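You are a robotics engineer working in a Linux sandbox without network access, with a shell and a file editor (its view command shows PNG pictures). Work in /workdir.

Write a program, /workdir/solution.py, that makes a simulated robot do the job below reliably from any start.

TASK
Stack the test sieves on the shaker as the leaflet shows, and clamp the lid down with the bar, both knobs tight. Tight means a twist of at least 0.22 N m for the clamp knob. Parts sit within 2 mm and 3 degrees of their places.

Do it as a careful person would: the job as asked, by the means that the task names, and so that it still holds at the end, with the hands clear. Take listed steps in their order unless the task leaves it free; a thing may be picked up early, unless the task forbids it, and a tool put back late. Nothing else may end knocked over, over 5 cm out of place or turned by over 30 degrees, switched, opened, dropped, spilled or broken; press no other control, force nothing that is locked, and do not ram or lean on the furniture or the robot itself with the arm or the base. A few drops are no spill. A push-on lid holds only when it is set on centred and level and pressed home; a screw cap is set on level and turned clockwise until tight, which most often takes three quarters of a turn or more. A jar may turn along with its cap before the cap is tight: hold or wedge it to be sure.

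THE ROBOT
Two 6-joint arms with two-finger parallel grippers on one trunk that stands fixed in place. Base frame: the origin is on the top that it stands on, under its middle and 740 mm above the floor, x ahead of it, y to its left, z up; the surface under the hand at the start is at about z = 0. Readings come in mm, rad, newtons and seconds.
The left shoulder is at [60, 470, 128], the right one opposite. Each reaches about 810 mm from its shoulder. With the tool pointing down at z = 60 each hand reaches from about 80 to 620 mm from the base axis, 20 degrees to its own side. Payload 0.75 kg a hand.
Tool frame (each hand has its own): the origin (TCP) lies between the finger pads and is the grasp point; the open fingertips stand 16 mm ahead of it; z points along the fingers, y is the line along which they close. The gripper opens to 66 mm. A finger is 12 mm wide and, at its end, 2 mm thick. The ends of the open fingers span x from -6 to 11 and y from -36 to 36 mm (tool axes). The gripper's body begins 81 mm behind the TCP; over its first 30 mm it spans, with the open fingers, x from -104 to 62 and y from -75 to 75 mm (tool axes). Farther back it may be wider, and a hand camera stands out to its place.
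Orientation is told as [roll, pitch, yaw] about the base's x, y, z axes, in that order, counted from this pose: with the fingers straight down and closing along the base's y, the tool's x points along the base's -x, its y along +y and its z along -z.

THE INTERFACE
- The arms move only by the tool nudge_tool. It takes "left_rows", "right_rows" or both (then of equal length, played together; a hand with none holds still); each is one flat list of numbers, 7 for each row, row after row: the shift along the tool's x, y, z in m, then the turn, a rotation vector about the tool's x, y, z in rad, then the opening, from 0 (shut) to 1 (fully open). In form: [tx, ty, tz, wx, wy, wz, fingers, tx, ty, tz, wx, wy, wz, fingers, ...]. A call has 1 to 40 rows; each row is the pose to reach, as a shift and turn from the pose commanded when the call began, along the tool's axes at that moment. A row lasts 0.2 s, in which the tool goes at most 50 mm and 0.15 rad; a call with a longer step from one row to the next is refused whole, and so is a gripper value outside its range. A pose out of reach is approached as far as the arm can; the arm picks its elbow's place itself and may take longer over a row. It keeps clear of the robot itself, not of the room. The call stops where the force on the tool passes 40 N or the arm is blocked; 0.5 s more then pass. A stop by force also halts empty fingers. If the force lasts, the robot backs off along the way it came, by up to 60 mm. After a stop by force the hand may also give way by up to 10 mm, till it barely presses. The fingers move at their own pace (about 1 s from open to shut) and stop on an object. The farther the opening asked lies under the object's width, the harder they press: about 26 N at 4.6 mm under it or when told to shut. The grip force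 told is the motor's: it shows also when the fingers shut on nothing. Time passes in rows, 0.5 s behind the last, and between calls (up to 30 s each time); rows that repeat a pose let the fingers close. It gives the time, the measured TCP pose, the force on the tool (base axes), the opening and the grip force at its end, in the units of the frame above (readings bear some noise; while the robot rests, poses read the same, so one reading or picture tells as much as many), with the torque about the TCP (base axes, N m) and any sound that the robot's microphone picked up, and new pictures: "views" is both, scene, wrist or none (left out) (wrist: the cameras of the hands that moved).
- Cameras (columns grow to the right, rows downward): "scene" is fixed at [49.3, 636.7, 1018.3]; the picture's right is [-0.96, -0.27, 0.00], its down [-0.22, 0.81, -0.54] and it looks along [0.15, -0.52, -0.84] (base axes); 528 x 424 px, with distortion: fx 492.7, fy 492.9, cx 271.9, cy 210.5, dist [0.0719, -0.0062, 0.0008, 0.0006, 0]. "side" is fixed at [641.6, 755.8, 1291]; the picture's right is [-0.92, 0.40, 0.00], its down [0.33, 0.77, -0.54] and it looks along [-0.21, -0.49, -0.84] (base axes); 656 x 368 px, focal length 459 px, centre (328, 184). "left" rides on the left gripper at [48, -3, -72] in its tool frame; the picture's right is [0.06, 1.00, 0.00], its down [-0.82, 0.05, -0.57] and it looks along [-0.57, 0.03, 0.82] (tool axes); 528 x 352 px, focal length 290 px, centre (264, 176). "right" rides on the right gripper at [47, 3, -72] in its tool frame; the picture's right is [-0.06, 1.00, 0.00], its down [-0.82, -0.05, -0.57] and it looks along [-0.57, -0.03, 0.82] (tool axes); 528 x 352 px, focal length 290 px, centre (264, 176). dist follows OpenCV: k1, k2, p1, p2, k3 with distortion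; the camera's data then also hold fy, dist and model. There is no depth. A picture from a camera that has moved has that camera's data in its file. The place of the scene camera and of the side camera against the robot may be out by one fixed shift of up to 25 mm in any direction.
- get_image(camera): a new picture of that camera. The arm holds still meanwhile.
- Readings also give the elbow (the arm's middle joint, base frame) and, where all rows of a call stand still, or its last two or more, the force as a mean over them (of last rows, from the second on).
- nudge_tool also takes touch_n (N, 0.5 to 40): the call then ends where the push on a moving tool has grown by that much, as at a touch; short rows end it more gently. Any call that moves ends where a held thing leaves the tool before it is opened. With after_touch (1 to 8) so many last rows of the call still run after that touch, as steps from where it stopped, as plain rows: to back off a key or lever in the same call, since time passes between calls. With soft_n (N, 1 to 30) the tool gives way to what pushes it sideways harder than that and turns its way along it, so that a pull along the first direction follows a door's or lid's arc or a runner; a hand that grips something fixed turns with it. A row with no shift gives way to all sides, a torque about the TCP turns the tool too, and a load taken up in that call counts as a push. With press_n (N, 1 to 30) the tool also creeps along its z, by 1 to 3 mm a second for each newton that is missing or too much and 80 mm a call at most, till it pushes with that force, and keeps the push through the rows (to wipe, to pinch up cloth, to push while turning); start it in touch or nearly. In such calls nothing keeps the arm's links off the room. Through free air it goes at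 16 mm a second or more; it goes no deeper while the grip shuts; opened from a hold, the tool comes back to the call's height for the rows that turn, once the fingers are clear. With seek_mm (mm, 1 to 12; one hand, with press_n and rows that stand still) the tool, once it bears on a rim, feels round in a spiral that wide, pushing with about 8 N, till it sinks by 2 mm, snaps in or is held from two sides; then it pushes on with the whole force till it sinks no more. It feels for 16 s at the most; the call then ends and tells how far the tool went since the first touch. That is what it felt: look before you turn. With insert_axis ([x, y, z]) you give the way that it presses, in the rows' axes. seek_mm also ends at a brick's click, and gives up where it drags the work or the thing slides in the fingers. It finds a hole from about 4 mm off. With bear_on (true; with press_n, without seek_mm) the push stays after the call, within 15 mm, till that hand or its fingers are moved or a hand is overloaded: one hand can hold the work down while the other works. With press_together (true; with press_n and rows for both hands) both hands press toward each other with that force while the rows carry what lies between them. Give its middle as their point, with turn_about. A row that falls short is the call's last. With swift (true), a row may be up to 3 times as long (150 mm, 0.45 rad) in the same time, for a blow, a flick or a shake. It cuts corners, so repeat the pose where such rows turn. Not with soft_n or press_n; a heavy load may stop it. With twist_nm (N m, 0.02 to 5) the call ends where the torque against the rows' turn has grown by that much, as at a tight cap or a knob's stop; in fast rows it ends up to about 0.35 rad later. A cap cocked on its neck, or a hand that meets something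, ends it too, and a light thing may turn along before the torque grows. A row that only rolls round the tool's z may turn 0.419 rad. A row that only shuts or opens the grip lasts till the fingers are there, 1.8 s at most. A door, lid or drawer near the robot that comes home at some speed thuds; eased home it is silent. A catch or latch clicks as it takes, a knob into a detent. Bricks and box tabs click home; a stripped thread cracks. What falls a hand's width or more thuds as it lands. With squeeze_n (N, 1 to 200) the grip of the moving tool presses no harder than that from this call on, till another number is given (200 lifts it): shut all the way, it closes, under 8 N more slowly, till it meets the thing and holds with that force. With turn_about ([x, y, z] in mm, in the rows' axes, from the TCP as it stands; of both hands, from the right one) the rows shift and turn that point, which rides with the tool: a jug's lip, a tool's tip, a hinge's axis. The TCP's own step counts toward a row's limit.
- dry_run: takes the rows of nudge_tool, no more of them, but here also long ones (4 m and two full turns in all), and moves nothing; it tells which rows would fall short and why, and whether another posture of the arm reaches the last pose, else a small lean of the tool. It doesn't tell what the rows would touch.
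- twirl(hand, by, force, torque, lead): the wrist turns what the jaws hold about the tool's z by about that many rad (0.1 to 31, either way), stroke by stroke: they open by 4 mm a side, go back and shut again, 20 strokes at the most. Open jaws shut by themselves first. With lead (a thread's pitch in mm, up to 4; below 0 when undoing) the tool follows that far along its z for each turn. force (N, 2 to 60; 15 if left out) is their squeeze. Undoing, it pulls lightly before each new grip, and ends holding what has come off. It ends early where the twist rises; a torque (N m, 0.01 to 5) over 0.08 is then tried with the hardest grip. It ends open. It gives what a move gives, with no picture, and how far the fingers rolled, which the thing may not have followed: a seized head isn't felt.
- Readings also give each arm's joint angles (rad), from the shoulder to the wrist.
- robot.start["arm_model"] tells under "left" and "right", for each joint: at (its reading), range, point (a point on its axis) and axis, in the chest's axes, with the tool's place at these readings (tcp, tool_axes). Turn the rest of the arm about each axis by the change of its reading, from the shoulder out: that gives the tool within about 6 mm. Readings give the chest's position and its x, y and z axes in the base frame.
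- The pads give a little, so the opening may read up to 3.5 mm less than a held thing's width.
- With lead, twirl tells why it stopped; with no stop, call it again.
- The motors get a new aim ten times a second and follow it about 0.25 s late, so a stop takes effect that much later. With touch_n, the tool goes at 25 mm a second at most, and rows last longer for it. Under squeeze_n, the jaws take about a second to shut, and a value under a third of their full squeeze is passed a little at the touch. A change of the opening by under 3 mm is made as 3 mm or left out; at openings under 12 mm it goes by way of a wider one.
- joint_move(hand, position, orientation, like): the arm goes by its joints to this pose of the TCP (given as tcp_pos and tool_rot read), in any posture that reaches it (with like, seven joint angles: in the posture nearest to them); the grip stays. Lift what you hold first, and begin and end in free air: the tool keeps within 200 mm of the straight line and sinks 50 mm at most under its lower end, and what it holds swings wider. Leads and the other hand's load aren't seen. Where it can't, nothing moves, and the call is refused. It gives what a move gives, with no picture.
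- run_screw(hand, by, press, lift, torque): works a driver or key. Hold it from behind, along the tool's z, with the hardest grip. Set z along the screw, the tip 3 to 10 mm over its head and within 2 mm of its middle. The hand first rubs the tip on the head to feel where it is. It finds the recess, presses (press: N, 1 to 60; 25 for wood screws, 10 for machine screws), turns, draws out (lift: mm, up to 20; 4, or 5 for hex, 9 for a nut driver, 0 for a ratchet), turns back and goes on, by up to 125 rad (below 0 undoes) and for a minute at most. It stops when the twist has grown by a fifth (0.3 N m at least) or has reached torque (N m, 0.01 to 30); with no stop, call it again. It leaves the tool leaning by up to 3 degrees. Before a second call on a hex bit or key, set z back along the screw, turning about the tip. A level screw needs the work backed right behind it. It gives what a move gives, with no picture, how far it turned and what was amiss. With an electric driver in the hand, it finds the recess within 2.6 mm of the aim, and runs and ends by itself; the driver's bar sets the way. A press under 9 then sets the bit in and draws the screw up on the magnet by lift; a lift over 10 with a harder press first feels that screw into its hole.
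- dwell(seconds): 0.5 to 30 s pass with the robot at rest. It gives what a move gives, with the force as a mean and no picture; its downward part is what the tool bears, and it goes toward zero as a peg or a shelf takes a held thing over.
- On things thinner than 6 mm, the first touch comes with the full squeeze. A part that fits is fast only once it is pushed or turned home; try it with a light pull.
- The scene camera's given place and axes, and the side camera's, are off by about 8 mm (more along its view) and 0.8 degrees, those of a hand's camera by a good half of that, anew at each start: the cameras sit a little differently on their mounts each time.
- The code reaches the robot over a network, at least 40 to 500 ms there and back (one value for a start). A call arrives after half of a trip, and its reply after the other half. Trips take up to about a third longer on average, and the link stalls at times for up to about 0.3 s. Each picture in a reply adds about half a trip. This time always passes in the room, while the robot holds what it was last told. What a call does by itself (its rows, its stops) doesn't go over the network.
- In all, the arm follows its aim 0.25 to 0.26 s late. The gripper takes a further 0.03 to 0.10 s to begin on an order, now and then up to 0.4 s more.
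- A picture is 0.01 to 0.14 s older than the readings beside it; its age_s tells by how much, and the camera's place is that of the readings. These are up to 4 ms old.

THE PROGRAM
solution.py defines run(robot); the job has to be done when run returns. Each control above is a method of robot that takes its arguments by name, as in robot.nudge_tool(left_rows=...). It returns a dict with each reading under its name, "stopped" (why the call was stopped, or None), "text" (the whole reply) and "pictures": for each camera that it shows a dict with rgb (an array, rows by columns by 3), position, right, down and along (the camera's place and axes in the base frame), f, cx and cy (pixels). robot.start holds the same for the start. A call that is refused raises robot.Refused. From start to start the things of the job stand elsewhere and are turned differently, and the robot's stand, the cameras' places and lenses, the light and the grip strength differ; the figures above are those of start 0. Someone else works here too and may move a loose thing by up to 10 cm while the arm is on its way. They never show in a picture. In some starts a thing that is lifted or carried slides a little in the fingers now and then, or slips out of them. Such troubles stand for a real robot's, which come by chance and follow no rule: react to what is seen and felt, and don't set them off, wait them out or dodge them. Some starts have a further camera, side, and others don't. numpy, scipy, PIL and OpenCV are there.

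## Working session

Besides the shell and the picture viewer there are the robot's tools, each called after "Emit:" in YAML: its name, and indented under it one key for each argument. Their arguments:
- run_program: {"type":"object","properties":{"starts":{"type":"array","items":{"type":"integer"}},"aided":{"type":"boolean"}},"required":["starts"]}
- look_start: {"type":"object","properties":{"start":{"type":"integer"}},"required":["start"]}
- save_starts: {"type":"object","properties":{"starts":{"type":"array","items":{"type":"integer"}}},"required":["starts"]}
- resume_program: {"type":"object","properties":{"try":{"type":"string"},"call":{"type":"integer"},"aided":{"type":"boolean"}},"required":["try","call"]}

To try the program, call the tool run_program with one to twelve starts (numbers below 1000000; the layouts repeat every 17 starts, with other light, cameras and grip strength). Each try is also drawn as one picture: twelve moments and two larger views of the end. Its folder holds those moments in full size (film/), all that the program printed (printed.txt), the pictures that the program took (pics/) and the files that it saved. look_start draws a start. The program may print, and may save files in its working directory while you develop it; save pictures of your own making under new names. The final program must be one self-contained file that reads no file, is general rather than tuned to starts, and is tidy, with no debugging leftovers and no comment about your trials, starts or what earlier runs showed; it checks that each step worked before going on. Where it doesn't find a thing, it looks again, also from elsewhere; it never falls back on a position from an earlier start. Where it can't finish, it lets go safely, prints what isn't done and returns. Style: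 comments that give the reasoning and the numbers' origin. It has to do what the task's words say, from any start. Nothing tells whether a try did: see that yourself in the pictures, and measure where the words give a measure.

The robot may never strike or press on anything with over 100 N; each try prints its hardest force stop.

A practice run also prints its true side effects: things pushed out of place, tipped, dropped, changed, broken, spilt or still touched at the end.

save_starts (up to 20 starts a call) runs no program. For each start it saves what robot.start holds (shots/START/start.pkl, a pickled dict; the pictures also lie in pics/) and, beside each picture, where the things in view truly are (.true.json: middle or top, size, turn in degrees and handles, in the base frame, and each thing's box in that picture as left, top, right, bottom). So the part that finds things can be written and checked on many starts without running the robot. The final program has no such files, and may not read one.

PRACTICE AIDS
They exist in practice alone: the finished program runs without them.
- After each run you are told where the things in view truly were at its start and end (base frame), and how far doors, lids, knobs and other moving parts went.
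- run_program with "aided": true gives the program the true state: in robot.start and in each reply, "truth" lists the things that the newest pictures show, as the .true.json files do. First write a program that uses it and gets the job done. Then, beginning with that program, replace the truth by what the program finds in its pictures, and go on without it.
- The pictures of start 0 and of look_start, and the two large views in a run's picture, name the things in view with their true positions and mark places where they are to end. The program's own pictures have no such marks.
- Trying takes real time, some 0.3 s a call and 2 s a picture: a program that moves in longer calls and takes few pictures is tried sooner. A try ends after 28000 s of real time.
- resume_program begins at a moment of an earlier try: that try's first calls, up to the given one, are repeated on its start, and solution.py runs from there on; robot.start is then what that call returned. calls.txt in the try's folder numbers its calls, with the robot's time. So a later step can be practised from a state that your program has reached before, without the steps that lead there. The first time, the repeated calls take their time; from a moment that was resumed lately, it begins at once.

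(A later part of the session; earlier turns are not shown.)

```bash
cd /workdir; grep -v "share.*iv" runs/032_start48/say.txt | tail -60; cat runs/032_start48/printed.txt | tail -30
```

```text
[438]    route 18 [[-1, 79, 273], [-53, 113, 318], [-226, 168, 90]]
[442]   pick knob [ 0.24  0.63  0.41  0.02 -0.03 -0.  ] [-230.11  167.08    0.28]
[445]    at [-0.19 -1.26  0.09 -0.03 -0.17  0.18]
[446]   pick knob [-0.9  -0.35  0.1  -0.01  0.06  0.  ] [-231.01  166.73    0.38]
[448]    at [-0.17  0.64  0.54  0.01  0.04 -0.29]
[449]    width 33.8 32.8
[451]   hold  [70. 72.] w 33.8 [-0.54  0.06  0.59 -0.01 -0.15  0.03] share 0.99
[451]   bring 10.11 [ 1.17  0.53  0.82 -0.2   1.3   0.25]
[451]    route 18 [[-227, 168, 71], [-195, -13, 101], [-37, -53, 287], [-3, -74, 267]]
[455]   hold  [67. 67.] w 33.8 [ 0.11 -0.01  0.21  0.   -0.18 -0.01] share 0.89
[461]     over [-0.33  0.66  7.33  0.21 -0.04 -0.1 ]
[462]     down [-0.27  0.07  2.53 -0.45 -0.36 -0.17]
[464]    pulled [0. 0. 0.] [0.06 0.71 1.69] rise 8.43
[465]   hold SLID [42. 69.] w 33.8 [-0.8   0.02  0.96  0.09 -5.86 -0.36] share 0.93
[471]     over [-0.11  0.47 11.81 -0.49 -0.24 -0.02]
[472]     down [ 0.62 -0.51  2.19 -0.85 -0.12 -0.08]
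[474]    pulled [0. 0. 0.] [-0.37  0.4   2.4 ] rise 14.48
[475]   hold SLID [44. 68.] w 33.8 [-0.1  -0.01  0.23 -0.02 -5.76  0.07] share 0.94
[475]     over [ -0.82   3.55  16.48  -6.89  -3.29 -29.31]
[475]     down [ -0.82   3.55  17.98  -6.89  -3.29 -29.31]
[475] checkpoint failure 475
[475] Traceback (most recent call last):
  File "solution.py", line 2027, in run
    to_do[0][1]()
    ~~~~~~~~~~~^^
  File "solution.py", line 1987, in clamp
    self.mount(knob, Pose([0, post, STUD_TOP]))
    ~~~~~~~~~~^^^^^^^^^^^^^^^^^^^^^^^^^^^^^^^^^
  File "solution.py", line 1869, in mount
    self.start_on_stud(arm, place)
    ~~~~~~~~~~~~~~~~~~^^^^^^^^^^^^
  File "solution.py", line 1793, in start_on_stud
    arm.follow(arm.angles_for(hands), learn=False)
    ~~~~~~~~~~^^^^^^^^^^^^^^^^^^^^^^^^^^^^^^^^^^^^
  File "solution.py", line 294, in follow
    trouble = self.send(np.array(aims + [aims[-1]] * rest + [last + self.droop]), **options)
  File "solution.py", line 252, in send
    steps = poses[1:].minus(poses[:-1])
  File "solution.py", line 84, in minus
    return np.concatenate([self.p - other.p, to_rotvec(self.R @ np.swapaxes(other.R, -1, -2))], -1)
                                             ~~~~~~~~~^^^^^^^^^^^^^^^^^^^^^^^^^^^^^^^^^^^^^^^
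  File "solution.py", line 41, in to_rotvec
    return Rotation.from_matrix(m).as_rotvec()
           ~~~~~~~~~~~~~~~~~~~~^^^
  File "scipy/spatial/transform/_rotation.pyx", line 1159, in scipy.spatial.transform._rotation.Rotation.from_matrix
    u, s, vh = gufunc(a, signature=signature)
               ~~~~~~^^^^^^^^^^^^^^^^^^^^^^^^
    raise LinAlgError("SVD did not converge")
numpy.linalg.LinAlgError: SVD did not converge

[475]   bring 6.39 [ 1.23  1.04  0.57  0.18  1.74 -2.3 ]
[475]    route 18 [[-2, -71, 272], [-42, -79, 288], [-113, -114, 94], [-121, -77, 40]]
[484]     over [ 1.27 -3.32 11.28 -0.98 -0.33 -0.01]
[485]     down [ 1.53 -4.7   5.79 -1.46 -0.47  0.07]
[488]   inspect knob [ 1.59 -2.17 -1.19  0.31  0.27  0.  ] share 0.9 scores 49.42 48.63
[488]    route 18 [[-118, -85, 92], [-134, -68, 139], [-97, 28, 249], [-28, 446, 328]]
[489]    !! nudge_tool None [('left hand out of reach, approached as far as the arm can', 'row 1 (row 1: the arm is stretched; short by 22.0 mm and 0.035 rad)')]
[489] cpu 36.69 time 1312.1
the orange sieve is not where it was; trying again
numpy/linalg/_linalg.py:2431: RuntimeWarning: invalid value encountered in det
  r = _umath_linalg.det(a, signature=signature)
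Stopped: SVD did not converge.  Not done: screw the right knob down; make sure that both knobs are tight.
the left arm was held up: row 1 (row 1: the arm is stretched; short by 22.0 mm and 0.035 rad)
```

```bash
cd /workdir; cat src/f_parts.py
```

```text
# ---------------------------------------------------------------- the parts
# Sizes (mm) are from fits to close hand-camera pictures.  A part's frame lies under its middle, z up.

class Overhead:
    """A picture's tones as seen from straight above, for things about 16 mm over a level."""

    CELL = 2.0

    def __init__(self, view, level=0.0):
        self.view, eye = view, view.camera.p
        reach = min(420, 1.3 * (eye[2] - level))
        middle = eye + np.clip(view.on_plane(view.centre, level) - eye, -0.35 * reach, 0.35 * reach)
        self.grid = flat_grid(middle, reach, self.CELL, level + 16)
        self.uv = view.pixels(self.grid)
        # Seen flatter than 35 degrees, things smear too much for flat templates.
        self.seen = (view.sees(self.uv) & (unit(eye - self.grid)[..., 2] > 0.57)).astype(np.float32)

    def ring(self, tone, inner, outer, least=0.7, unseen=0.0):
        """The mean of a tone over a ring (mm) round each cell, where at least so much of the ring is seen."""
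        mean = disc_mean(sample(tone, self.uv), self.seen, inner / self.CELL, outer / self.CELL, least)
        return np.nan_to_num(mean, nan=unseen)

    def poses(self, score, least):
        return [Pose(self.grid[at] - 16 * UP) for at in peaks_of(score, least, 30 / self.CELL)[:4]]


TILTS = (0, -10, 10, -20, 20, -30, 30)  # of the hand about its closing line, which leaves the pads upright
TIP_CORNERS = np.array([[-3.5, 0, 16], [8.0, 0, 16]])
PAD_MIDDLE = np.array([2.8, 0, 9.0])  # of the part of the pads that touches


def pinches(place, yaw=0.0, touch=PAD_MIDDLE):
    """Hand poses at each tilt with a point of the pads over a place and the fingertips' lowest corner at its height."""
    R = hand_axes(yaw, np.radians(TILTS))
    return Pose(place - np.c_[(R @ touch)[:, :2], (R @ TIP_CORNERS.T)[:, 2].min(1)], R)


def radius_at(height, eye, points):
    """How far from a part's axis the rays from the eye to the points cross a height."""
    return np.linalg.norm((eye + (points - eye) * (height - eye[2]) / (points[:, 2:] - eye[2]))[:, :2], axis=1)


class Part:
    """A loose part.  Its pose is None while it isn't known where it lies."""

    radius = height = 0.0
    thickness = 0.0  # between the pads
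    engagement = 0.0  # how far it drops over or into what it is set on
    seated_within = 4.0  # mm of its place's height: half of what it would stand too high otherwise
    best_tilt = 0  # of the hand that holds it
    turns = np.radians(np.arange(0, 360, 10))  # about its own z, after which it is as before
    lies_at, spread = 0.0, np.array([15, 15, 1.5, 0.006, 0.006, 1e-4])  # its height on the bench; that pose's doubt
    # What a fit has to reach: the share of its edges found, the agreement of its faces, the bare bench round it.
    # Each lies between what the part itself gives and what the leaflet's drawings or other parts give.
    proof = (0.0, 0.0, 0.0)

    def __init__(self, name):
        self.name, self.pose, self.placed = name, None, False
        self.last_seen, self.askew = None, False  # askew: it has fallen or is cocked, and may lie anyhow
        self.strictness = 1.0  # the part of the proof that is asked for
        self.cramped = False  # it lies hard by something, or at the end of an arm's reach

    def lose(self, last_seen, askew=False):
        self.pose, self.placed, self.last_seen, self.askew = None, False, last_seen, askew or self.askew

    @property
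    def opening(self):
        """How far the pads open for it; at the least, what the hand's place is unsure by, twice on either side."""
        return self.thickness + (9 if self.cramped else 20)

    def likeness(self, view):
        return None

    def fit(self, view, guess, spread, within, starts=(None,)):
        """Its best pose in the picture, looked for within so many mm of the guess, or of each of other starts."""
        pixel = np.linalg.norm(guess.p - view.camera.p) / view.f
        reach = np.clip(within / pixel, 3, 24)
        reaches, likeness = np.geomspace(reach, 2, 3 + int(reach / 4)), self.likeness(view)
        # Small features show where a pixel is under 0.6 mm.  The guess decides, so all starts are scored alike.
        shape = partial(self.edges, near=bool(pixel < 0.6))
        return best_of(fit_shape(view, shape, guess, spread, reaches, likeness, start) for start in starts)

    def fit_askew(self, view, guess, tilt):
        """Its pose about a guess, where it may be off its level, and tipped any way by about tilt (rad)."""
        spread = np.r_[self.spread[:2], 40 * tilt, tilt, tilt, self.spread[5]]
        tipped = [guess.moved(np.r_[tilt * (20 * out + 30 * UP), tilt * along]) for _, along, out in zip(*circle(1, 0, 6))]
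        return best_of(self.fit(view, guess, spread, within, [guess] + tipped) for within in (2.5, 6))

    def fit_lying(self, view, guess):
        """Its pose about a guess: on the bench or, if it may be askew and that fits clearly better, tipped."""
        # Heights from afar are vague, so they are not carried over.
        lying = Pose(guess.p * [1, 1, 0] + self.lies_at * UP, turn(2, guess.yaw()))
        starts = [guess] + [lying.shifted(by * UP) for by in {-self.lies_at, self.lies_at}]
        flat = best_of(self.fit(view, lying, self.spread, within, starts) for within in (3, 9))
        tipped = self.askew and self.fit_askew(view, guess, 0.15)
        fit = tipped if tipped and tipped.score > 1.15 * flat.score else flat
        if fit.pose.p[2] < -3:  # deeper under the bench than the calibration errs: it is nearer on that line of sight
            fit.pose = Pose(view.on_plane(view.pixels(fit.pose.p), -3), fit.pose.R)
        return fit

    def fits_in(self, view, levels):
        """Its poses wherever the picture shows something like it: on the bench or, if it fell, at any of the levels."""
        levels = [level for level in levels if level < view.camera.p[2] - 80 and self.askew]
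        guesses = [guess for level in {0, *levels} for guess in self.candidates(view.overhead(level))]
        # On the shaker it has no bare bench round it to stand out from, so its last place counts as a guess too.
        return [self.fit_lying(view, guess) for guess in guesses + [self.last_seen] * self.askew]

    def agreement(self, view, pose):
        """How well (0 to 1) the worst of its faces in view shows the tone that it would have at this pose."""
        shown = (view.mean_at(tone, pose(points), None) for points, tone in self.faces(view))
        return min((value for value in shown if value is not None), default=0.0)

    def bench_round(self, view, pose):
        """The share of bare bench just outside its outline."""
        edges = self.edges(pose.inverse()(view.camera.p[None])[0], near=False)
        return view.mean_at(view.tones.bare, pose(edges.points + 9 * edges.out)[:edges.first_run])

    def proven(self, view, fit, new=False):
        """Whether the fit shows this part.  Less will do where it is expected; elsewhere it also has to stand free."""
        say('     ', self.name, fit.pose.p, 'lean', fit.pose.lean(), 'share', fit.share, 'iv', fit.in_view, 'ag', self.agreement(view, fit.pose), 'br', self.bench_round(view, fit.pose), 'new' * new) if VERBOSE else 0  #DBG
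        in_view, share, agreement, bench = (self.strictness * np.array([0.75, *self.proof]) if new else
                                            (0.4, 0.8 * self.proof[0], 0.7 * self.proof[1], -1))
        return (fit.in_view > in_view and fit.share > share and self.agreement(view, fit.pose) > agreement
                and (self.askew or self.bench_round(view, fit.pose) > bench))

    def pinched(self, hold):
        """Where the closing pads push it, from this pose in the tool's frame."""
        return hold.shifted([0, -hold(np.array([[0, 0, self.height - 5]]))[0, 1], 0])

    def footprint(self):
        return np.vstack([circle(share * self.radius, 0, 12)[0] for share in (0.4, 0.85)])

    def balls(self):
        """Balls (x, y, z, radius) that fill it."""
        return np.c_[circle(self.radius - 12, self.height / 2, 10)[0], np.full(10, self.height / 2)]

    def solids(self):
        axis = self.pose.R[:, 2]
        middle = self.pose.p + axis * self.height / 2
        flat, aslant = abs(axis[2]), np.hypot(*axis[:2])
        return [Prism(middle, middle[2] + flat * self.height / 2 + aslant * self.radius, self.radius + aslant * 3)]


class Dish(Part):
    """The pan or a sieve: a 20 mm wall on a tapered skirt that drops into the one below."""

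    radius, inner, height, thickness, engagement = 40.2, 38.1, 27.0, 2.5, 7.0
    floor_radius, floor = 34.0, 8.6
    pinch_radius = 38.6  # a little inside the wall's middle, for the inner pad bridges its curve
    seated_within = 2.2  # resting on the rim below, a dish is 4 mm too high and leans by 6 degrees or more
    best_tilt = 20  # with the camera raised by this, the whole rim is in the picture

    def inside(self, eye, radius, height, cue, count):
        """As much of a circle down inside it as shows over the rim and past the ledge round the floor."""
        points, along, out = circle(radius, height, count)
        shows = radius_at(self.height, eye, points) < self.inner - 1.5
        shows &= (height >= self.floor) | (radius_at(self.floor, eye, points) < self.floor_radius - 1)
        return points[shows], along[shows], -out[shows], cue

    def grasps(self):
        # It is wider than the hand opens, so its wall is pinched, with the tips 4 mm over the mesh.
        return joined([pinches(np.array([0, side * self.pinch_radius, 14.0])) for side in (-1, 1)])

    def pinched(self, hold):
        x, y, _ = hold(np.array([[0, 0, self.height - 6]]))[0]
        return hold.shifted([PAD_MIDDLE[0] - x, np.sign(y) * self.pinch_radius - y, 0])


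class Pan(Dish):
    proof = (0.78, 0.65, 0.5)

    def edges(self, eye, near):
        # Its polished outside mirrors the bench, so only the rim shows and, from close by, the floor.
        return Edges((*circle(self.radius, self.height, 96), ANY), (*circle(self.inner, self.height, 60 * near), ANY),
                     self.inside(eye, self.floor_radius, self.floor, ANY, 60 * near))

    def faces(self, view):
        # Its rim tells it from a sieve, and its middle from the lid, whose knob may look pale under a lamp.
        pale = view.tones.pale
        tones = {7: pale * (1 - 0.7 * view.tones.black), 20: pale, 30: pale, 37: pale}
        return [(circle(radius, self.height, 24)[0], tone) for radius, tone in tones.items()]

    def candidates(self, overhead):
        tones = overhead.view.tones
        score = (overhead.ring(tones.pale, 0, 34) - 2 * overhead.ring(tones.dark, 0, 18)
                 - overhead.ring(1 - tones.bare, 48, 58, 0.4, 1))
        return overhead.poses(score, 0.35)


class Sieve(Dish):
    proof = (0.33, 0.42, 0.3)

    def __init__(self, name, hue, saturation):
        super().__init__(name + " sieve")
        self.hue, self.saturation = hue, saturation

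    def likeness(self, view):
        return view.tones.hued(self.hue, self.saturation)

    def edges(self, eye, near):
        # Where the glossy outside faces the eye, it shows now the paint and now the bench: leave that out.
        points, along, out = circle(self.radius, self.height, 96)
        away = out @ eye < self.radius + 0.05 * eye[2]
        lip = circle(self.inner, self.height, 96)
        behind = radius_at(self.floor, eye, lip[0])
        over_mesh, over_wall = behind < self.floor_radius - 1, behind > self.inner + 2
        # From close by, the mesh's edge shows, the corner behind the ledge, and through the mesh the skirt's foot.
        within = (self.floor_radius, self.floor, COLOUR), (37.1, 10, ANY), (33.6, 0.3, ANY)
        return Edges((points[away], along[away], out[away], COLOUR),
                     (lip[0][over_mesh], lip[1][over_mesh], -lip[2][over_mesh], COLOUR),
                     (*(each[over_wall][::2] for each in lip), DARK),
                     *(self.inside(eye, *each, 60 * near) for each in within))

    def faces(self, view):
        paint = self.likeness(view)
        # From afar the rim is a pixel wide and blurred: take the best of the pixels about it.
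        return [(circle(38.7, self.height, 36)[0], cv2.dilate(paint, np.ones((3, 3), np.uint8))),
                (circle(12, 17, 12)[0], 1 - paint)]

    def candidates(self, overhead):
        paint = self.likeness(overhead.view)
        score = overhead.ring(paint, 35, 42, 0.55) - overhead.ring(paint, 0, 20, 0.3) - overhead.ring(paint, 56, 62, 0.3)
        return overhead.poses(score, 0.22)


class Lid(Part):
    radius, height, thickness, engagement, disc_top = 40.0, 26.0, 24.0, 7.0, 10.0
    seated_within, proof = Dish.seated_within, (0.7, 0.65, 0.6)

    def grasps(self):
        return pinches((self.disc_top + 3) * UP)

    def edges(self, eye, near):
        points, along, out, cue = drum_outline(eye, self.radius, 8.5, 9.5, ANY, 96)
        clear = ~behind_column(eye, points, (0, 0), self.thickness / 2 + 1, self.height + 1)
        return Edges((points[clear], along[clear], out[clear], cue),
                     drum_outline(eye, self.thickness / 2, self.disc_top, self.height, DARK, 36))

    def faces(self, view):
        return [(circle(32, self.disc_top, 24)[0], view.tones.pale), (circle(7, self.height, 12)[0], view.tones.black)]

    def candidates(self, overhead):
        tones = overhead.view.tones
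        score = (np.minimum(overhead.ring(tones.pale, 20, 34), overhead.ring(tones.black, 0, 10))
                 - overhead.ring(1 - tones.bare, 48, 58, 0.4, 1))
        return overhead.poses(score, 0.3)


class Knob(Part):
    radius, height, thickness, engagement, boss, bore = 17.8, 20.0, 36.0, 1.0, 6.0, 4.2
    proof = (0.76, 0.5, 0.6)
    turned = 0.0  # rad that the hand has given it since it was set on its stud

    def grasps(self):
        return pinches((self.boss + 1) * UP, touch=PAD_MIDDLE * UP)  # on the wrist's axis, to be turned by it

    def edges(self, eye, near):
        # From close by its bore shows, which still places it where its outline is lost against the black bar.
        return Edges(drum_outline(eye, self.radius, self.boss, self.height, DARK, 60),
                     (*circle(self.bore, self.height, 36 * near), ANY))

    def faces(self, view):
        return [(circle(radius, self.height, 16)[0], view.tones.black) for radius in (8, 14)]

    def candidates(self, overhead):
        tones = overhead.view.tones
        score = (np.minimum(overhead.ring(tones.black, 0, 16), overhead.ring(tones.bare, 26, 34, 0.5))
                 - overhead.ring(tones.black, 24, 30, 0.5))
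        return overhead.poses(score, 0.45)


class Bar(Part):
    """It lies along its own y, as it does on the posts."""

    half, height, hole = (15.0, 95.0), 12.0, 5.0
    radius, thickness, engagement = half[0], 2 * half[0], STUD_TOP - POST_SHOULDER
    turns = np.array([0, np.pi])
    lies_at, spread = 7.0, np.array([15, 15, 7, 0.06, 0.06, 0.1])  # it may lie on its rest, or lean on it
    proof = (0.8, 0.4, 0.3)

    def grasps(self):
        # Off the bench its height is less sure, but there is room for the fingertips to go deeper.
        depth = 2.5 if self.pose.p[2] < 4 else 0.5
        return joined([pinches(np.array([0, y, depth]), np.pi / 2) for y in ((0, -30, 30) if self.cramped else (0,))])

    def edges(self, eye, near):
        runs = []
        for axis, count in ((0, 48), (1, 14)):
            for side in (-1, 1):
                out, along = side * np.eye(3)[axis], np.eye(3)[1 - axis]
                line = out * self.half[axis] + np.linspace(-0.95, 0.95, count)[:, None] * along * self.half[1 - axis]
                runs.append((line + (0 if out @ eye > self.half[axis] else self.height) * UP, along, out, BLACK))
        holes = [(*circle(self.hole, self.height, 16 * near, (0, y)), ANY) for y in (-POST_Y, POST_Y)]
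        return Edges(*runs, *holes)

    def faces(self, view):
        dark, green = view.tones.dark, view.tones.green
        on, off = np.maximum(dark, 0.6 * (1 - green)), 1 - dark * (1 - green)  # under a lamp it is pale, but not green
        # Lines across it, just inside and outside its ends, show whether it has been pushed lengthwise.
        lines = [((x, -88), (x, 88), on) for x in (-9, 9)]
        lines += [((-9, side * y), (9, side * y), tone) for side in (-1, 1) for y, tone in ((89, on), (112, off))]
        return [(np.linspace([*first, self.height], [*last, self.height], 30), tone) for first, last, tone in lines]

    def candidates(self, overhead):
        dark, seen = sample(overhead.view.tones.dark, overhead.uv)[::2, ::2].copy(), overhead.seen[::2, ::2].copy()
        x, y = np.meshgrid(*[np.arange(-112, 113, 2 * overhead.CELL)] * 2, indexing="ij")
        yaws, scores = np.radians(np.arange(0, 180, 6)), []
        for yaw in yaws:
            across, along = np.abs(np.cos(yaw) * x + np.sin(yaw) * y), np.abs(np.cos(yaw) * y - np.sin(yaw) * x)
            on, beside, beyond = (masked_mean(dark, seen, kernel, least) for kernel, least in (
                ((across < 13) & (along < 93), 0.7), ((np.abs(across - 30) < 6) & (along < 93), 0.4),
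                ((across < 13) & (np.abs(along - 106) < 6), 0.25)))
            scores.append(np.nan_to_num(on - beside - 0.3 * beyond))
        return [Pose(overhead.grid[::2, ::2][at] - 10 * UP, turn(2, yaws[np.argmax(scores, 0)[at]]))
                for at in peaks_of(np.max(scores, 0), 0.6, 12)[:3]]

    def footprint(self):
        return np.array([[x, y, 0] for x in (-12, 12) for y in np.linspace(-90, 90, 13)])

    def balls(self):
        return np.array([[x, y, 6, 8] for x in (-8, 8) for y in np.linspace(-88, 88, 11)])

    def solids(self):
        ends = self.pose(np.array([[0, side * self.half[1], self.height] for side in (-1, 1)]))[:, 2]
        return [Prism(self.pose.p, ends.max(), half=self.half, yaw=self.pose.yaw(), low=ends.min() - self.height)]


# The leaflet's order from the pan up, finest mesh first, with the hue (degrees) and
# saturation of each sieve's paint as Tones counts them.
SIEVE_PAINTS = {"purple": (-64, 0.55), "yellow": (76, 1.0), "blue": (-111, 0.8), "red": (33, 1.1),
                "green": (163, 0.55), "orange": (52, 1.1)}
VERBOSE = True  #DBG


# ---------------------------------------------------------------- the bench's map

class BenchMap:
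    """Where pictures have shown bare bench, and from that, what else stands on it."""

    def __init__(self):
        self.grid = flat_grid((0, 0), MAP_HALF, MAP_CELL, 0)
        self.bare, self.pale, self.seen = np.zeros((3,) + self.grid.shape[:2], np.float32)
        self.explained = np.zeros(self.seen.shape, bool)  # by the robot, the shaker, or a part that lies or lay there

    def shown(self, view):
        """The cells that the picture shows from well above, and their pixels."""
        eye, uv = view.camera.p, view.pixels(self.grid)
        seen = view.sees(uv) & (unit(eye - self.grid)[..., 2] > 0.55)
        for y in (-POST_Y, POST_Y):  # the polished posts mirror the bench and would pass for it
            seen[seen] = ~behind_column(eye, self.grid[seen], (0, y), POST_RADIUS + 2, STUD_TOP)
        return seen, uv

    def add(self, view):
        seen, uv = self.shown(view)
        # Seen past a tall thing from one side, a cell is bare though that thing hides it from another.
        self.bare = np.maximum(self.bare, seen * cv2.blur(sample(view.tones.bare, uv), (3, 3)))
        self.pale += seen * sample(view.tones.pale, uv)
        self.seen += seen

    def explain(self, solids, within):
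        self.explained |= gaps(self.grid + 5 * UP, solids) < within

    def leaflet(self):
        """The Tent whose front foot best parts bare bench from paper, with bare bench at its ends; or None."""
        seen = ((self.seen > 0) & ~(self.explained & (self.bare < 0.5))).astype(np.float32)
        paper = (self.pale / np.maximum(self.seen, 1) * (1 - self.bare)).astype(np.float32)
        x, y = np.meshgrid(*[np.arange(-260, 261, MAP_CELL)] * 2, indexing="ij")
        best, tent = 0.0, None
        for yaw in np.radians(np.arange(-24, 25, 2)):
            back, along = np.cos(yaw) * x + np.sin(yaw) * y, np.abs(np.cos(yaw) * y - np.sin(yaw) * x) - Tent.half_length
            before = masked_mean(self.bare, seen, (np.abs(back + 10) < 10) & (along < 0), 0.2)
            behind = masked_mean(paper - self.bare, seen, (np.abs(back - 12) < 12) & (along < 0), 0.2)
            beside = masked_mean(self.bare, seen, (np.abs(back - 20) < 20) & (np.abs(along - 15) < 15), 0.2)
            score = np.nan_to_num(before + behind + np.nan_to_num(beside) - 1.7)
            at = np.unravel_index(score.argmax(), score.shape)
            if score[at] > best:
                best, tent = score[at], Tent(Pose(self.grid[at], turn(2, yaw)))
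        say('tent', best, tent and tent.back.inverse().p, tent and np.degrees(tent.back.inverse().yaw()))  #DBG
        return tent

    def furniture(self):
        """The leaflet, and any other unexplained thing of a jar's breadth, which is taken to be as tall as it."""
        tent = self.leaflet()
        strange = (self.seen > 0) & (self.bare < 0.5) & ~self.explained
        if tent:
            strange &= gaps(self.grid, [tent]) > 40
        # A 65 mm disc fits into a jar, but not into the bar's flat rest or the cable.
        strange = cv2.morphologyEx(strange.astype(np.uint8), cv2.MORPH_OPEN, disc(13))
        return [Patches(strange > 0, Tent.top)] + ([tent] if tent else [])
```

```bash
cd /workdir; cat src/h_hand.py src/i_job.py
```

```text
# ---------------------------------------------------------------- picking up and setting down

HOVER = 65.0  # above a grasp: the camera shows the part and its neighbours
CLEAR = 12.0  # between the fingertips, or a held part, and what they are about to go down to
# How unsure a held part's pose is, as shifts and turns about the pads in tool axes: the pads
# fix y and the turn about x; the rest changes much only if the part slides.
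HELD_FAST = np.array([0.6, 0.5, 1.0, 0.008, 0.015, 0.02])
HELD_SLID = np.array([5.0, 0.5, 6.0, 0.01, 0.2, 0.03])
STACK_LOW = 100.0
RELAY_WORTH = 0.65  # so an easy way with a stop on the bench beats only a direct one with under 2 mm to spare
STARTING_TURN = np.radians(np.arange(0, 31, 10))  # 0.3 rad is enough for a knob to take the thread
STACK_PITCH = Dish.height - Dish.engagement


def comfort(arm, hands, solids, part, lifts):
    """How well the arm can take each of the hand poses and rise from it by the lifts; under 0 where it can't.

    The measure is mm of room; 0.01 rad to the end of a joint's range counts as one.
    """
    q = arm.angles_for(Pose(hands.p[..., None, :] + np.outer(lifts, UP), hands.R[..., None, :, :]))
    room = arm_clearance(arm, q, solids, part.opening) - 3
    # A wrist near straight would whirl about at each small correction.
    joints = 100 * np.minimum(arm.chain.slack(q) - 0.035, np.nan_to_num(q[..., 4]) / 3 - 0.08)
    for posture in arm.shunned:
        joints[np.abs(q - posture).max(-1) < 0.25] = -10
    return (np.minimum(np.minimum(room, joints), 10) + 0.01 * np.minimum(room, joints)).min(-1)


def hover_over(part):
    """How far over its grasp the hand waits for a look; up on the stack there is no reach to spare for that."""
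    return 25.0 if part.pose.p[2] > STACK_LOW else 40.0 if part.cramped else HOVER


class Handler(Cell):
    """Moves single parts, and checks each move by eye."""

    def beside(self, arm, part, pose):
        """The solids that a hand holding the part at this pose could meet: not what the part itself lies on."""
        level = pose.p[2] + (part.engagement if pose.p[2] > Dish.height else 0) + 3
        return [solid for solid in self.solids(arm, but=[part]) if solid.top > level] + [layer(-20)]

    def prospects(self, arm, part, pose, grasps, lift):
        """For each grasp, the best comfort in which the arm can hold the part at that pose, and at what turn of it."""
        hands = pose @ yawed(part.turns[:, None]) @ grasps
        scores = comfort(arm, hands, self.beside(arm, part, pose), part, (0, lift))
        if part in self.knobs and pose.p[2] > STACK_LOW:  # on its stud, there must be room to turn it on
            scores = np.min([np.roll(scores, steps, 0) for steps in range(len(STARTING_TURN))], 0)
        return scores.max(0), part.turns[scores.argmax(0)]

    def plan(self, part, goal):
        """The next move that brings a part toward its goal: the arm, its grasp in the part's frame, and where to.

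        Where no arm reaches both places well with one grasp, the part is set down on the bench in between, once or twice.
        """
        grasps = part.grasps()
        # Any tilt but the part's best costs comfort, the more if it lowers the camera toward the part's own level.
        tilt = np.resize(TILTS, len(grasps.p))
        cost = 0.2 * np.abs(tilt - part.best_tilt) + 0.1 * np.maximum(-tilt, 0)

        def rated(first, second):
            """The worth of a move, by arm and grasp, from the comfort at its two ends; 0 if it can't be made."""
            least = np.minimum(first, second)
            return np.where(least > 0, least + 14 - cost, 0)

        taking, turns = zip(*(self.prospects(arm, part, part.pose, grasps, hover_over(part)) for arm in self.arms))
        setting = np.array([self.prospects(arm, part, goal, grasps, part.engagement + CLEAR + 10)[0] for arm in self.arms])
        scores, target = rated(taking, setting), goal
        best = scores.max()  #DBG
        spots = self.free_spots(part) if scores.max() < 24 * RELAY_WORTH else []
        if spots:
            between = np.array([[self.prospects(arm, part, spot, grasps, HOVER)[0] for arm in self.arms] for spot in spots])
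            onward = rated(between, setting).max((1, 2))
            onward = np.maximum(onward, RELAY_WORTH * np.minimum(rated(between[:, None], between).max((2, 3)), onward).max(1))
            first = rated(taking, between)
            worth = RELAY_WORTH * np.minimum(first.max((1, 2)), onward)
            if worth.max() > scores.max():
                chosen = (worth + 0.01 * first.max((1, 2))).argmax()
                scores, target = first[chosen], spots[chosen]
        if scores.max() <= 0:
            part.cramped = not part.cramped
            if part.cramped:
                return self.plan(part, goal)
            part.lose(part.pose)  # a fresh look may place it better
            raise Setback("neither arm can bring the %s to its place" % part.name)
        side, index = np.unravel_index(scores.argmax(), scores.shape)
        say('PLAN', part.name, best, scores.max(), self.arms[side].name, 'tilt', tilt[index], 'to', target.p)  #DBG
        return self.arms[side], yawed(turns[side][index]) @ grasps[index], target

    def free_spots(self, part):
        """Poses on bare bench with room round them: those nearest to both arms, and some close before each arm."""
        spots = flat_grid((0, 0), 400, 25, 0).reshape(-1, 3)
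        yaws = np.radians(np.arange(0, 180, 30)) if part is self.bar else np.zeros(1)
        poses = Pose(np.repeat(spots, len(yaws), 0), turn(2, np.tile(yaws, len(spots))))
        under = poses(part.footprint())
        bare = self.map.bare[map_index(under[..., 0]), map_index(under[..., 1])].min(1) > 0.5
        poses = poses[bare & (gaps(under + 5 * UP, self.solids(self.arms[0], but=[part])).min(1) > 25)]
        shared = np.argsort(np.max([np.linalg.norm(poses.p - arm.shoulder, axis=1) for arm in self.arms], 0))
        own = [np.argsort(np.linalg.norm(poses.p - arm.pose_at(HOME).p * [1, 0.7, 0], axis=1)) for arm in self.arms]
        return [poses[index] for index in {*shared[:60 * len(yaws)], *np.ravel([each[:8 * len(yaws)] for each in own])}]

    def pick(self, arm, part, grasp):
        """Take hold of a part and lift it, unless it no longer lies where it did."""
        self.take_turn(arm)
        arm.grip(part.opening)
        hover = hover_over(part)
        self.travel(arm, arm.angles_for((part.pose @ grasp).shifted(hover * UP)))
        over_top = part.height - (grasp.p[2] - 16) + CLEAR
        for lift, shift in ((min(over_top, hover), 20), (0, 8)):
            before = part.pose
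            if part not in self.notice(arm.look(), part):
                part.lose(before)
            say('  pick', part.name, part.pose and tw(part.pose.minus(before)), part.pose and part.pose.p)  #DBG
            if not part.pose or np.linalg.norm((part.pose.p - before.p)[:2]) > shift:
                raise Setback("the %s is not where it was" % part.name)
            if comfort(arm, part.pose @ grasp, self.beside(arm, part, part.pose), part, [0]) < -3:
                raise Setback("there is no room to take the %s that way" % part.name)
            hand = part.pose @ grasp.shifted(lift * UP)
            arm.settle(hand, within=1.0, tries=3)
            say('   at', tw(arm.pose.minus(hand)))  #DBG
        lying, hand = part.pose, arm.pose
        arm.grip(0)
        say('   width', arm.width, arm.reply[arm.name + '_grasp_force'])  #DBG
        if not arm.grips(part):
            arm.grip(part.opening)
            arm.slide(hand.shifted(hover * UP))
            part.lose(lying, askew=True)
            raise Setback("the fingers missed the %s" % part.name)
        if part is not self.bar and not part.askew:  # the bar may leave its rest behind
            self.map.bare[gaps(self.map.grid, part.solids()) < 15] = 1
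        arm.held, arm.hold, part.pose, part.cramped = part, part.pinched(hand.inverse() @ lying), None, False
        arm.slide(arm.pose.shifted(min(45, hover) * UP))
        if arm.pose.p[2] < hand.p[2] + 10:
            self.release(arm)
            raise Setback("the %s doesn't come up" % part.name)
        self.check_hold(arm)

    def check_hold(self, arm):
        """Measure how the held part sits in the fingers."""
        part, view = arm.held, arm.look()
        guess = arm.pose @ arm.hold
        lever = np.eye(6)
        lever[:3, 3:] = np.cross(guess.p - arm.pose(PAD_MIDDLE[None])[0], np.eye(3))
        lever = lever @ np.kron(np.eye(2), arm.pose.R)
        fit = part.fit(view, guess, lever @ np.diag(HELD_FAST ** 2) @ lever.T, 2.5)
        # It may have slid along the pads or swung between them: try that from several starts.
        starts = [guess.moved(lever @ [x, 0, z, 0, swing, 0])
                  for x, z, swing in zip(*combinations((-4, 0, 4), (0, 6), (-0.15, 0, 0.15)))]
        slid = part.fit(view, guess, lever @ np.diag(HELD_SLID ** 2) @ lever.T, 5, starts)
        scores = fit.score, slid.score  #DBG
        if slid.score > 1.2 * fit.score + 2:
            fit = slid
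        say('  hold', 'SLID' * (fit is slid), np.round(scores), 'w', arm.width, tw(np.linalg.solve(lever, fit.pose.minus(guess))), 'share', fit.share)  #DBG
        note('fit', part=part.name, pose=(fit.pose.p, fit.pose.R), cam=(view.camera.p, view.camera.R), arm=arm.name, guess=(guess.p, guess.R), kind='hold')  #DBG
        if fit.share < 0.45:
            raise Setback("it isn't clear how the %s sits in the fingers" % part.name)
        arm.hold = arm.pose.inverse() @ fit.pose

    def best_turn(self, arm, goal):
        """The goal of the held part, turned as suits the arm best, and the comfort of that."""
        [score], [angle] = self.prospects(arm, arm.held, goal, arm.hold.inverse(), arm.held.engagement + CLEAR + 10)
        return goal @ yawed(angle), score

    def bring(self, arm, goal):
        """Carry the held part to just over a goal.  Returns the goal as turned for the arm."""
        place, score = self.best_turn(arm, goal)
        say('  bring', score, arm.angles_for(place @ arm.hold.inverse()))  #DBG
        if score < -2:
            raise Setback("the %s can't be set down as it is held" % arm.held.name)
        self.travel(arm, arm.angles_for(place.shifted((arm.held.engagement + CLEAR) * UP) @ arm.hold.inverse()))
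        return place

    def line_up(self, arm, place):
        """Hold the part just clear of what it is to be set on.  Returns the hand's pose for when it is in its place."""
        hand = place @ arm.hold.inverse()
        arm.settle(hand.shifted((arm.held.engagement + 5) * UP), within=0.5)
        say('    over', tw(arm.pose.minus(hand)))  #DBG
        return hand

    def let_down(self, arm, hand):
        """Lower the hand to this pose.  Returns by how many mm it stays too high."""
        # Aimed a little too deep, the soft joints let a taper draw the hand to the middle.
        arm.slide(hand.shifted(-1.5 * UP), pace=3, learn=False)
        say('    down', tw(arm.pose.minus(hand)))  #DBG
        return arm.pose.p[2] - hand.p[2]

    def nest(self, arm, place):
        """Lower the held dish or lid into the one below, trying a little aside if it lands on the rim.

        Its skirt goes in from some 2 mm off, which the joints' friction may use up on the way down.
        It is lifted between tries, for rubbing would drag the stack off centre.
        """
        asides = flat_grid((0, 0), 2.5, 0.5, 0).reshape(-1, 3)
        odds = bell(asides, 1.2)
        for attempt in range(6):
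            self.check_hold(arm)
            aside = asides[odds.argmax()]
            hand = self.line_up(arm, place.shifted(aside))
            high = self.let_down(arm, hand)
            if high > 2.5:  # it may only be the shoulder that sticks
                self.let_down(arm, hand.shifted(-2 * UP))
            # On the rim it may swing in the fingers and let the hand come down all the same.
            self.check_hold(arm)
            skirt = (arm.pose @ arm.hold)(circle(Dish.floor_radius, 0, 12)[0]) - place.p
            say('    skirt', skirt.mean(0), skirt[:, 2].max())  #DBG
            if skirt[:, 2].max() < 0.7 * Dish.engagement or (attempt > 2 and high < 2):
                return self.centre(arm, hand, place)
            odds *= (1 - 0.8 * bell(asides - aside, 1.2)) * (1 - 0.8 * bell(asides - skirt.mean(0), 2))
            arm.slide(arm.pose.shifted(CLEAR * UP), pace=4)
        raise Setback("the %s doesn't go in" % arm.held.name)

    def centre(self, arm, hand, place):
        """Draw the seated part to the middle; each joint of the stack has 0.7 mm of play, and that adds up."""
        for _ in range(3):
            off = (arm.pose @ arm.hold).p - place.p
            say('    off', off)  #DBG
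            if np.hypot(*off[:2]) < 0.9 and off[2] < 3:
                break
            hand = hand.shifted(-0.8 * off * [1, 1, 0])
            self.let_down(arm, hand)

    def lay_on_posts(self, arm, place):
        """Rub the held bar over the studs' tips until its holes drop over them, and let it down.

        The holes have 1 mm of play, but the camera shows only one end, which leaves some 3 mm of doubt lengthwise.
        """
        for across in (0, 1.3, -1.3, 0):
            self.check_hold(arm)
            hand = self.line_up(arm, place.shifted([across, 0, 0]))
            for along in (0, 1.5, 3, 4.5, 2, 0, -1.5, -3, -4.5, -6):
                if self.let_down(arm, hand.shifted([0, along, Bar.engagement - 5])) < 2.5:
                    if self.let_down(arm, Pose([*arm.pose.p[:2], hand.p[2]], hand.R)) < 5:
                        return
                    break
            arm.slide(Pose([*arm.pose.p[:2], hand.p[2] + Bar.engagement + CLEAR], hand.R), pace=4)
        raise Setback("the bar doesn't go over the studs")

    def start_on_stud(self, arm, place):
        """Stand the held knob on a stud's tip and turn it a little, feeling about until a pull shows that it has taken.

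        The thread takes within some 2 mm of the middle.  Then the soft arm gives way and the hand stays down.
        """
        for aside in np.vstack([np.zeros((2, 3)), circle(2, 0, 6)[0], circle(3.8, 0, 9)[0]]):
            self.check_hold(arm)
            self.let_down(arm, self.line_up(arm, place.shifted(aside)).shifted(-1.5 * UP))
            hands = place.shifted(aside - 3 * UP) @ yawed(-STARTING_TURN) @ arm.hold.inverse()
            arm.follow(arm.angles_for(hands), learn=False)
            down = arm.pose
            arm.slide(down.shifted(7 * UP), pace=3, learn=False)
            say('   pulled', aside, (down @ arm.hold).p - place.p, 'rise', arm.pose.p[2] - down.p[2])  #DBG
            if arm.pose.p[2] < down.p[2] + 3:
                arm.slide(down, pace=3, learn=False)
                arm.held.turned = 0.0
                return
        raise Setback("the knob doesn't take the thread")

    def release(self, arm):
        """Open the fingers and raise them clear."""
        part, part.pose = arm.held, arm.pose @ arm.hold
        arm.grip(part.opening)
        arm.held = None
        # A stretched arm may not get all the way up.
        any(not arm.slide(arm.pose.shifted(lift * UP), pace=6) for lift in (42, 32, 24))

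    def inspect(self, arm, part, place):
        """Look at a part that was just let go.  True if it sits in its place; else it is noted where it is."""
        view = arm.look()
        fit = part.fit_askew(view, place, 0.08)
        seated = part.fit(view, place, [1, 1, 0.7, 0.01, 0.01, part.spread[5]], 2.5)
        say('  inspect', part.name, tw(fit.pose.minus(place)), 'share', fit.share, 'scores', fit.score, seated.score)  #DBG
        if seated.score > 0.9 * fit.score:
            fit = seated
        note('fit', part=part.name, pose=(fit.pose.p, fit.pose.R), cam=(view.camera.p, view.camera.R), arm=arm.name, guess=(place.p, place.R), kind='inspect')  #DBG
        off = fit.pose.p - place.p
        good = fit.share > 0.45 and np.hypot(*off[:2]) < 3 and abs(off[2]) < part.seated_within and fit.pose.lean() < 3
        part.pose, part.askew = (place if good else fit.pose), not good
        if fit.share <= 0.45:
            part.lose(place)
        return good

    def put_aside(self, arm):
        """Set the held part down on the nearest bare bench, gently even if it hangs otherwise than thought."""
        part = arm.held
        spot = max(self.free_spots(part), default=None,
                   key=lambda spot: min(self.best_turn(arm, spot)[1], 5) - np.linalg.norm(spot.p - arm.pose.p) / 200)
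        if spot is None:
            raise Failure("there is no room to put the %s down" % part.name)
        place = self.bring(arm, spot)
        self.let_down(arm, self.line_up(arm, place).shifted(3 * UP))
        self.release(arm)
        self.inspect(arm, part, place)

    def let_go(self, arm):
        """Put the held part aside or, failing that, lower it where it is until something bears it."""
        try:
            self.put_aside(arm)
        except Failure as failure:
            print(failure)
        while arm.held:
            if self.let_down(arm, arm.pose.shifted(-8 * UP)) > 4:
                self.release(arm)

    def mount(self, part, goal):
        """Bring a part to its goal, wherever it gets to on the way."""
        for arm in self.arms:
            arm.shunned = []
        for _ in range(10):
            try:
                for arm in self.arms:
                    if arm.held:
                        self.put_aside(arm)
                if not part.pose:
                    self.search(part)
                arm, grasp, target = self.plan(part, goal)
                self.pick(arm, part, grasp)
                place = self.bring(arm, target)
                if target is not goal:
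                    self.check_hold(arm)
                    self.let_down(arm, self.line_up(arm, place))
                    self.release(arm)
                    self.inspect(arm, part, place)
                elif part in self.knobs:
                    self.start_on_stud(arm, place)
                    self.release(arm)
                    part.pose, part.placed, part.askew = place, True, False
                else:
                    (self.lay_on_posts if part is self.bar else self.nest)(arm, place)
                    self.release(arm)
                    part.placed = self.inspect(arm, part, place)
                if part.placed:
                    return
            except Setback as setback:
                print("%s; trying again" % setback)
                say('SETBACK', setback)  #DBG
        raise Failure("the %s could not be put in its place" % part.name)


# ---------------------------------------------------------------- the job

BAR_TOP = POST_SHOULDER + Bar.height
THREAD = 2 * np.pi * (STUD_TOP - BAR_TOP) / 1.25  # rad from the stud's tip down to the bar, at M8's pitch
STROKE_STEP = 0.125  # rad a row
RUNNING_GRIP, RUNNING_TWIST = 10.0, 0.12  # N and N m: so light a grip slips before it can harm the thread
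# N m.  The task asks for 0.22; the reading holds up to 0.08 of the wrist's own friction and 0.03 of noise.
# Round the flutes the pads begin to slip at 0.3 to 0.6, so the aim isn't always met.
TWIST_AIM, TWIST_LEAST = 0.42, 0.33


class Job(Handler):
    def stroke(self, knob):
        """The arm, and its joint angles along the longest clockwise turn that it can give a knob on its post.

        At the end of its reach the hand has to lean, and swings round the post as on a crank.
        """
        turns = np.arange(2 * np.pi, -2 * np.pi, -STROKE_STEP)
        choices = []
        for arm in self.arms:
            for tilt, grasp in zip(TILTS, knob.grasps()):
                hands = knob.pose @ yawed(turns) @ grasp
                q = arm.angles_for(hands)
                able = comfort(arm, hands, self.beside(arm, knob, knob.pose), knob, (0, 25)) > 0
                able &= np.abs(np.nan_to_num(q[:, 5])) < 2.7
                runs = np.split(np.arange(len(turns)), np.flatnonzero(~able | np.roll(~able, 1)))
                longest = max(runs, key=len)
                choices.append((len(longest) / (1 + abs(tilt) / 15), arm, q[longest]))
        _, arm, path = max(choices, key=lambda choice: choice[0])
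        say('STROKE', arm.name, len(path), 'tilt', arm.pose_at(path[0]).lean(), path[0], path[-1])  #DBG
        if len(path) < 5:
            raise Failure("neither arm can turn the knob")
        return arm, path

    def regrip(self, arm, knob, path, squeeze):
        """Open, go back to the stroke's beginning, and take hold of the knob again."""
        arm.grip(knob.opening)
        back = path[:np.abs(path - arm.q).sum(1).argmin()][::-1]
        if len(back):
            arm.follow(back)
        arm.settle(arm.pose_at(path[0]), within=0.8, tries=2)
        arm.grip(0, squeeze_n=squeeze)
        if not arm.grips(knob):
            knob.lose(knob.pose, askew=True)
            raise Setback("the knob has left its stud")

    def tighten(self, arm, path):
        """Turn the held knob in short steps until the wrist bears the twist aimed at.  Returns the most it bore."""
        steps = np.vstack([np.linspace(a, b, 3, endpoint=False) for a, b in zip(path, path[1:])])
        twists, held, first = [0.0], 0.0, arm.pose.minus(arm.pose_at(steps[0]))[:2]
        for q in steps[1:40]:
            stopped = arm.follow([q], rest=1, learn=False)
            # Once a pad slips, the hand rolls off round the knob, and no more twist is to be had.
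            if stopped or np.linalg.norm(arm.pose.minus(arm.pose_at(q))[:2] - first) > 5:
                break
            torque = self.robot.dwell(seconds=0.5)[arm.name + "_ft_torque"]
            # Only the part about the hand's own axis comes from a joint with little friction.
            twists.append(-np.dot(torque, arm.told_pose(arm.reply).R[:, 2]))
            held = max(held, np.mean(twists[-2:]))
            if held > TWIST_AIM or (len(twists) > 12 and held < RUNNING_TWIST):
                break
        say('   twists', np.round(twists, 2))  #DBG
        return held

    def screw_down(self, knob):
        """Run a knob down its stud and tighten it.  True if the wrist felt it to be tight."""
        # The pads are long enough to stay at the height where the knob will end.
        knob.pose = Pose([*knob.pose.p[:2], BAR_TOP])
        arm, path = self.stroke(knob)
        self.take_turn(arm)
        arm.grip(knob.opening)
        middle = arm.pose_at(path[len(path) // 2])
        self.travel(arm, arm.angles_for(middle.shifted(25 * UP)))
        arm.settle(middle.shifted(24 * UP), within=1.5, tries=2)
        arm.slide(middle, pace=5)
        try:
            # What is left of the thread, and half of it again for what slips.
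            for _ in range(1 + int((max(THREAD - knob.turned, 0) + THREAD / 2) / (STROKE_STEP * len(path)))):
                self.regrip(arm, knob, path, RUNNING_GRIP)
                stopped = arm.follow(path[1:], learn=False, twist_nm=RUNNING_TWIST)
                knob.turned += STROKE_STEP * np.abs(path - arm.q).sum(1).argmin()
                say('   stroke', knob.turned, stopped and stopped[:20], arm.width, (arm.pose.p - middle.p), arm.reply[arm.name + '_ft_torque'][2])  #DBG
                if stopped or knob.turned > THREAD + 8:
                    self.regrip(arm, knob, path, 200)
                    if self.tighten(arm, path) > TWIST_LEAST:
                        break
            else:
                return False
        finally:
            arm.grip(knob.opening, squeeze_n=200)
            arm.slide(arm.pose.shifted(25 * UP), pace=6)
        # A knob that stops early is cocked, or the bar under it is.
        if knob.turned < 0.8 * THREAD and not self.inspect(arm, knob, knob.pose):
            raise Failure("a knob is stuck above its place")
        return True

    def clamp(self, post):
        """Bring a knob to a post, unless one is on it, and screw it down.  True if it is tight."""
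        # The knob that is on this post already, or else the loose one that lies most to its side.
        knob = max(self.knobs, key=lambda knob: post * knob.pose.p[1] * (1e3 if knob.placed else 1) if knob.pose else 0)
        for _ in range(4):
            try:
                if not knob.placed:
                    self.mount(knob, Pose([0, post, STUD_TOP]))
                    checkpoint(self, 'knob on')  #DBG
                return self.screw_down(knob)
            except Setback as setback:
                print("%s; trying again" % setback)
                say('SETBACK', setback)  #DBG
        raise Failure("a knob could not be screwed down")

    def retighten(self):
        """Go over both knobs again, for pulling down one end of the bar may ease the other."""
        if not all([self.clamp(post) or self.clamp(post) for post in (POST_Y, -POST_Y)]):
            raise Failure("the fingers slip on a knob before its twist is sure")

    def steps(self):
        """The job as the leaflet gives it: what to do, and how."""
        yield "find the parts", self.survey
        for index, part in enumerate(self.dishes + [self.lid]):
            yield "set the %s on" % part.name, partial(self.mount, part, Pose([0, 0, PLATE_Z + index * STACK_PITCH]))
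        yield "lay the bar over the lid", partial(self.mount, self.bar, Pose([0, 0, POST_SHOULDER]))
        yield "screw the left knob down", partial(self.clamp, POST_Y)
        yield "screw the right knob down", partial(self.clamp, -POST_Y)
        yield "make sure that both knobs are tight", self.retighten

    def withdraw(self):
        """Put down what is still held, and take both hands away."""
        for arm in sorted(self.arms, key=lambda arm: -np.abs(arm.q - HOME)[:5].max()):
            try:
                if arm.held:
                    self.let_go(arm)
                self.park(arm)
            except Failure as failure:
                print(failure)


def run(robot):
    job = Job(robot)
    JOB.append(job)  #DBG
    to_do = list(job.steps())
    try:
        while to_do:
            to_do[0][1]()
            checkpoint(job, to_do[0][0].replace('find the parts', 'survey'))  #DBG
            to_do.pop(0)
    except Exception as failure:  # whatever the cause, the hands still have to let go and come away
        checkpoint(job, 'failure'); say(traceback.format_exc())  #DBG
        print("Stopped: %s.  Not done: %s." % (failure, "; ".join(what for what, _ in to_do)))
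    else:
        print("The sieves are stacked and the lid is clamped.")
    finally:
        job.withdraw()
```

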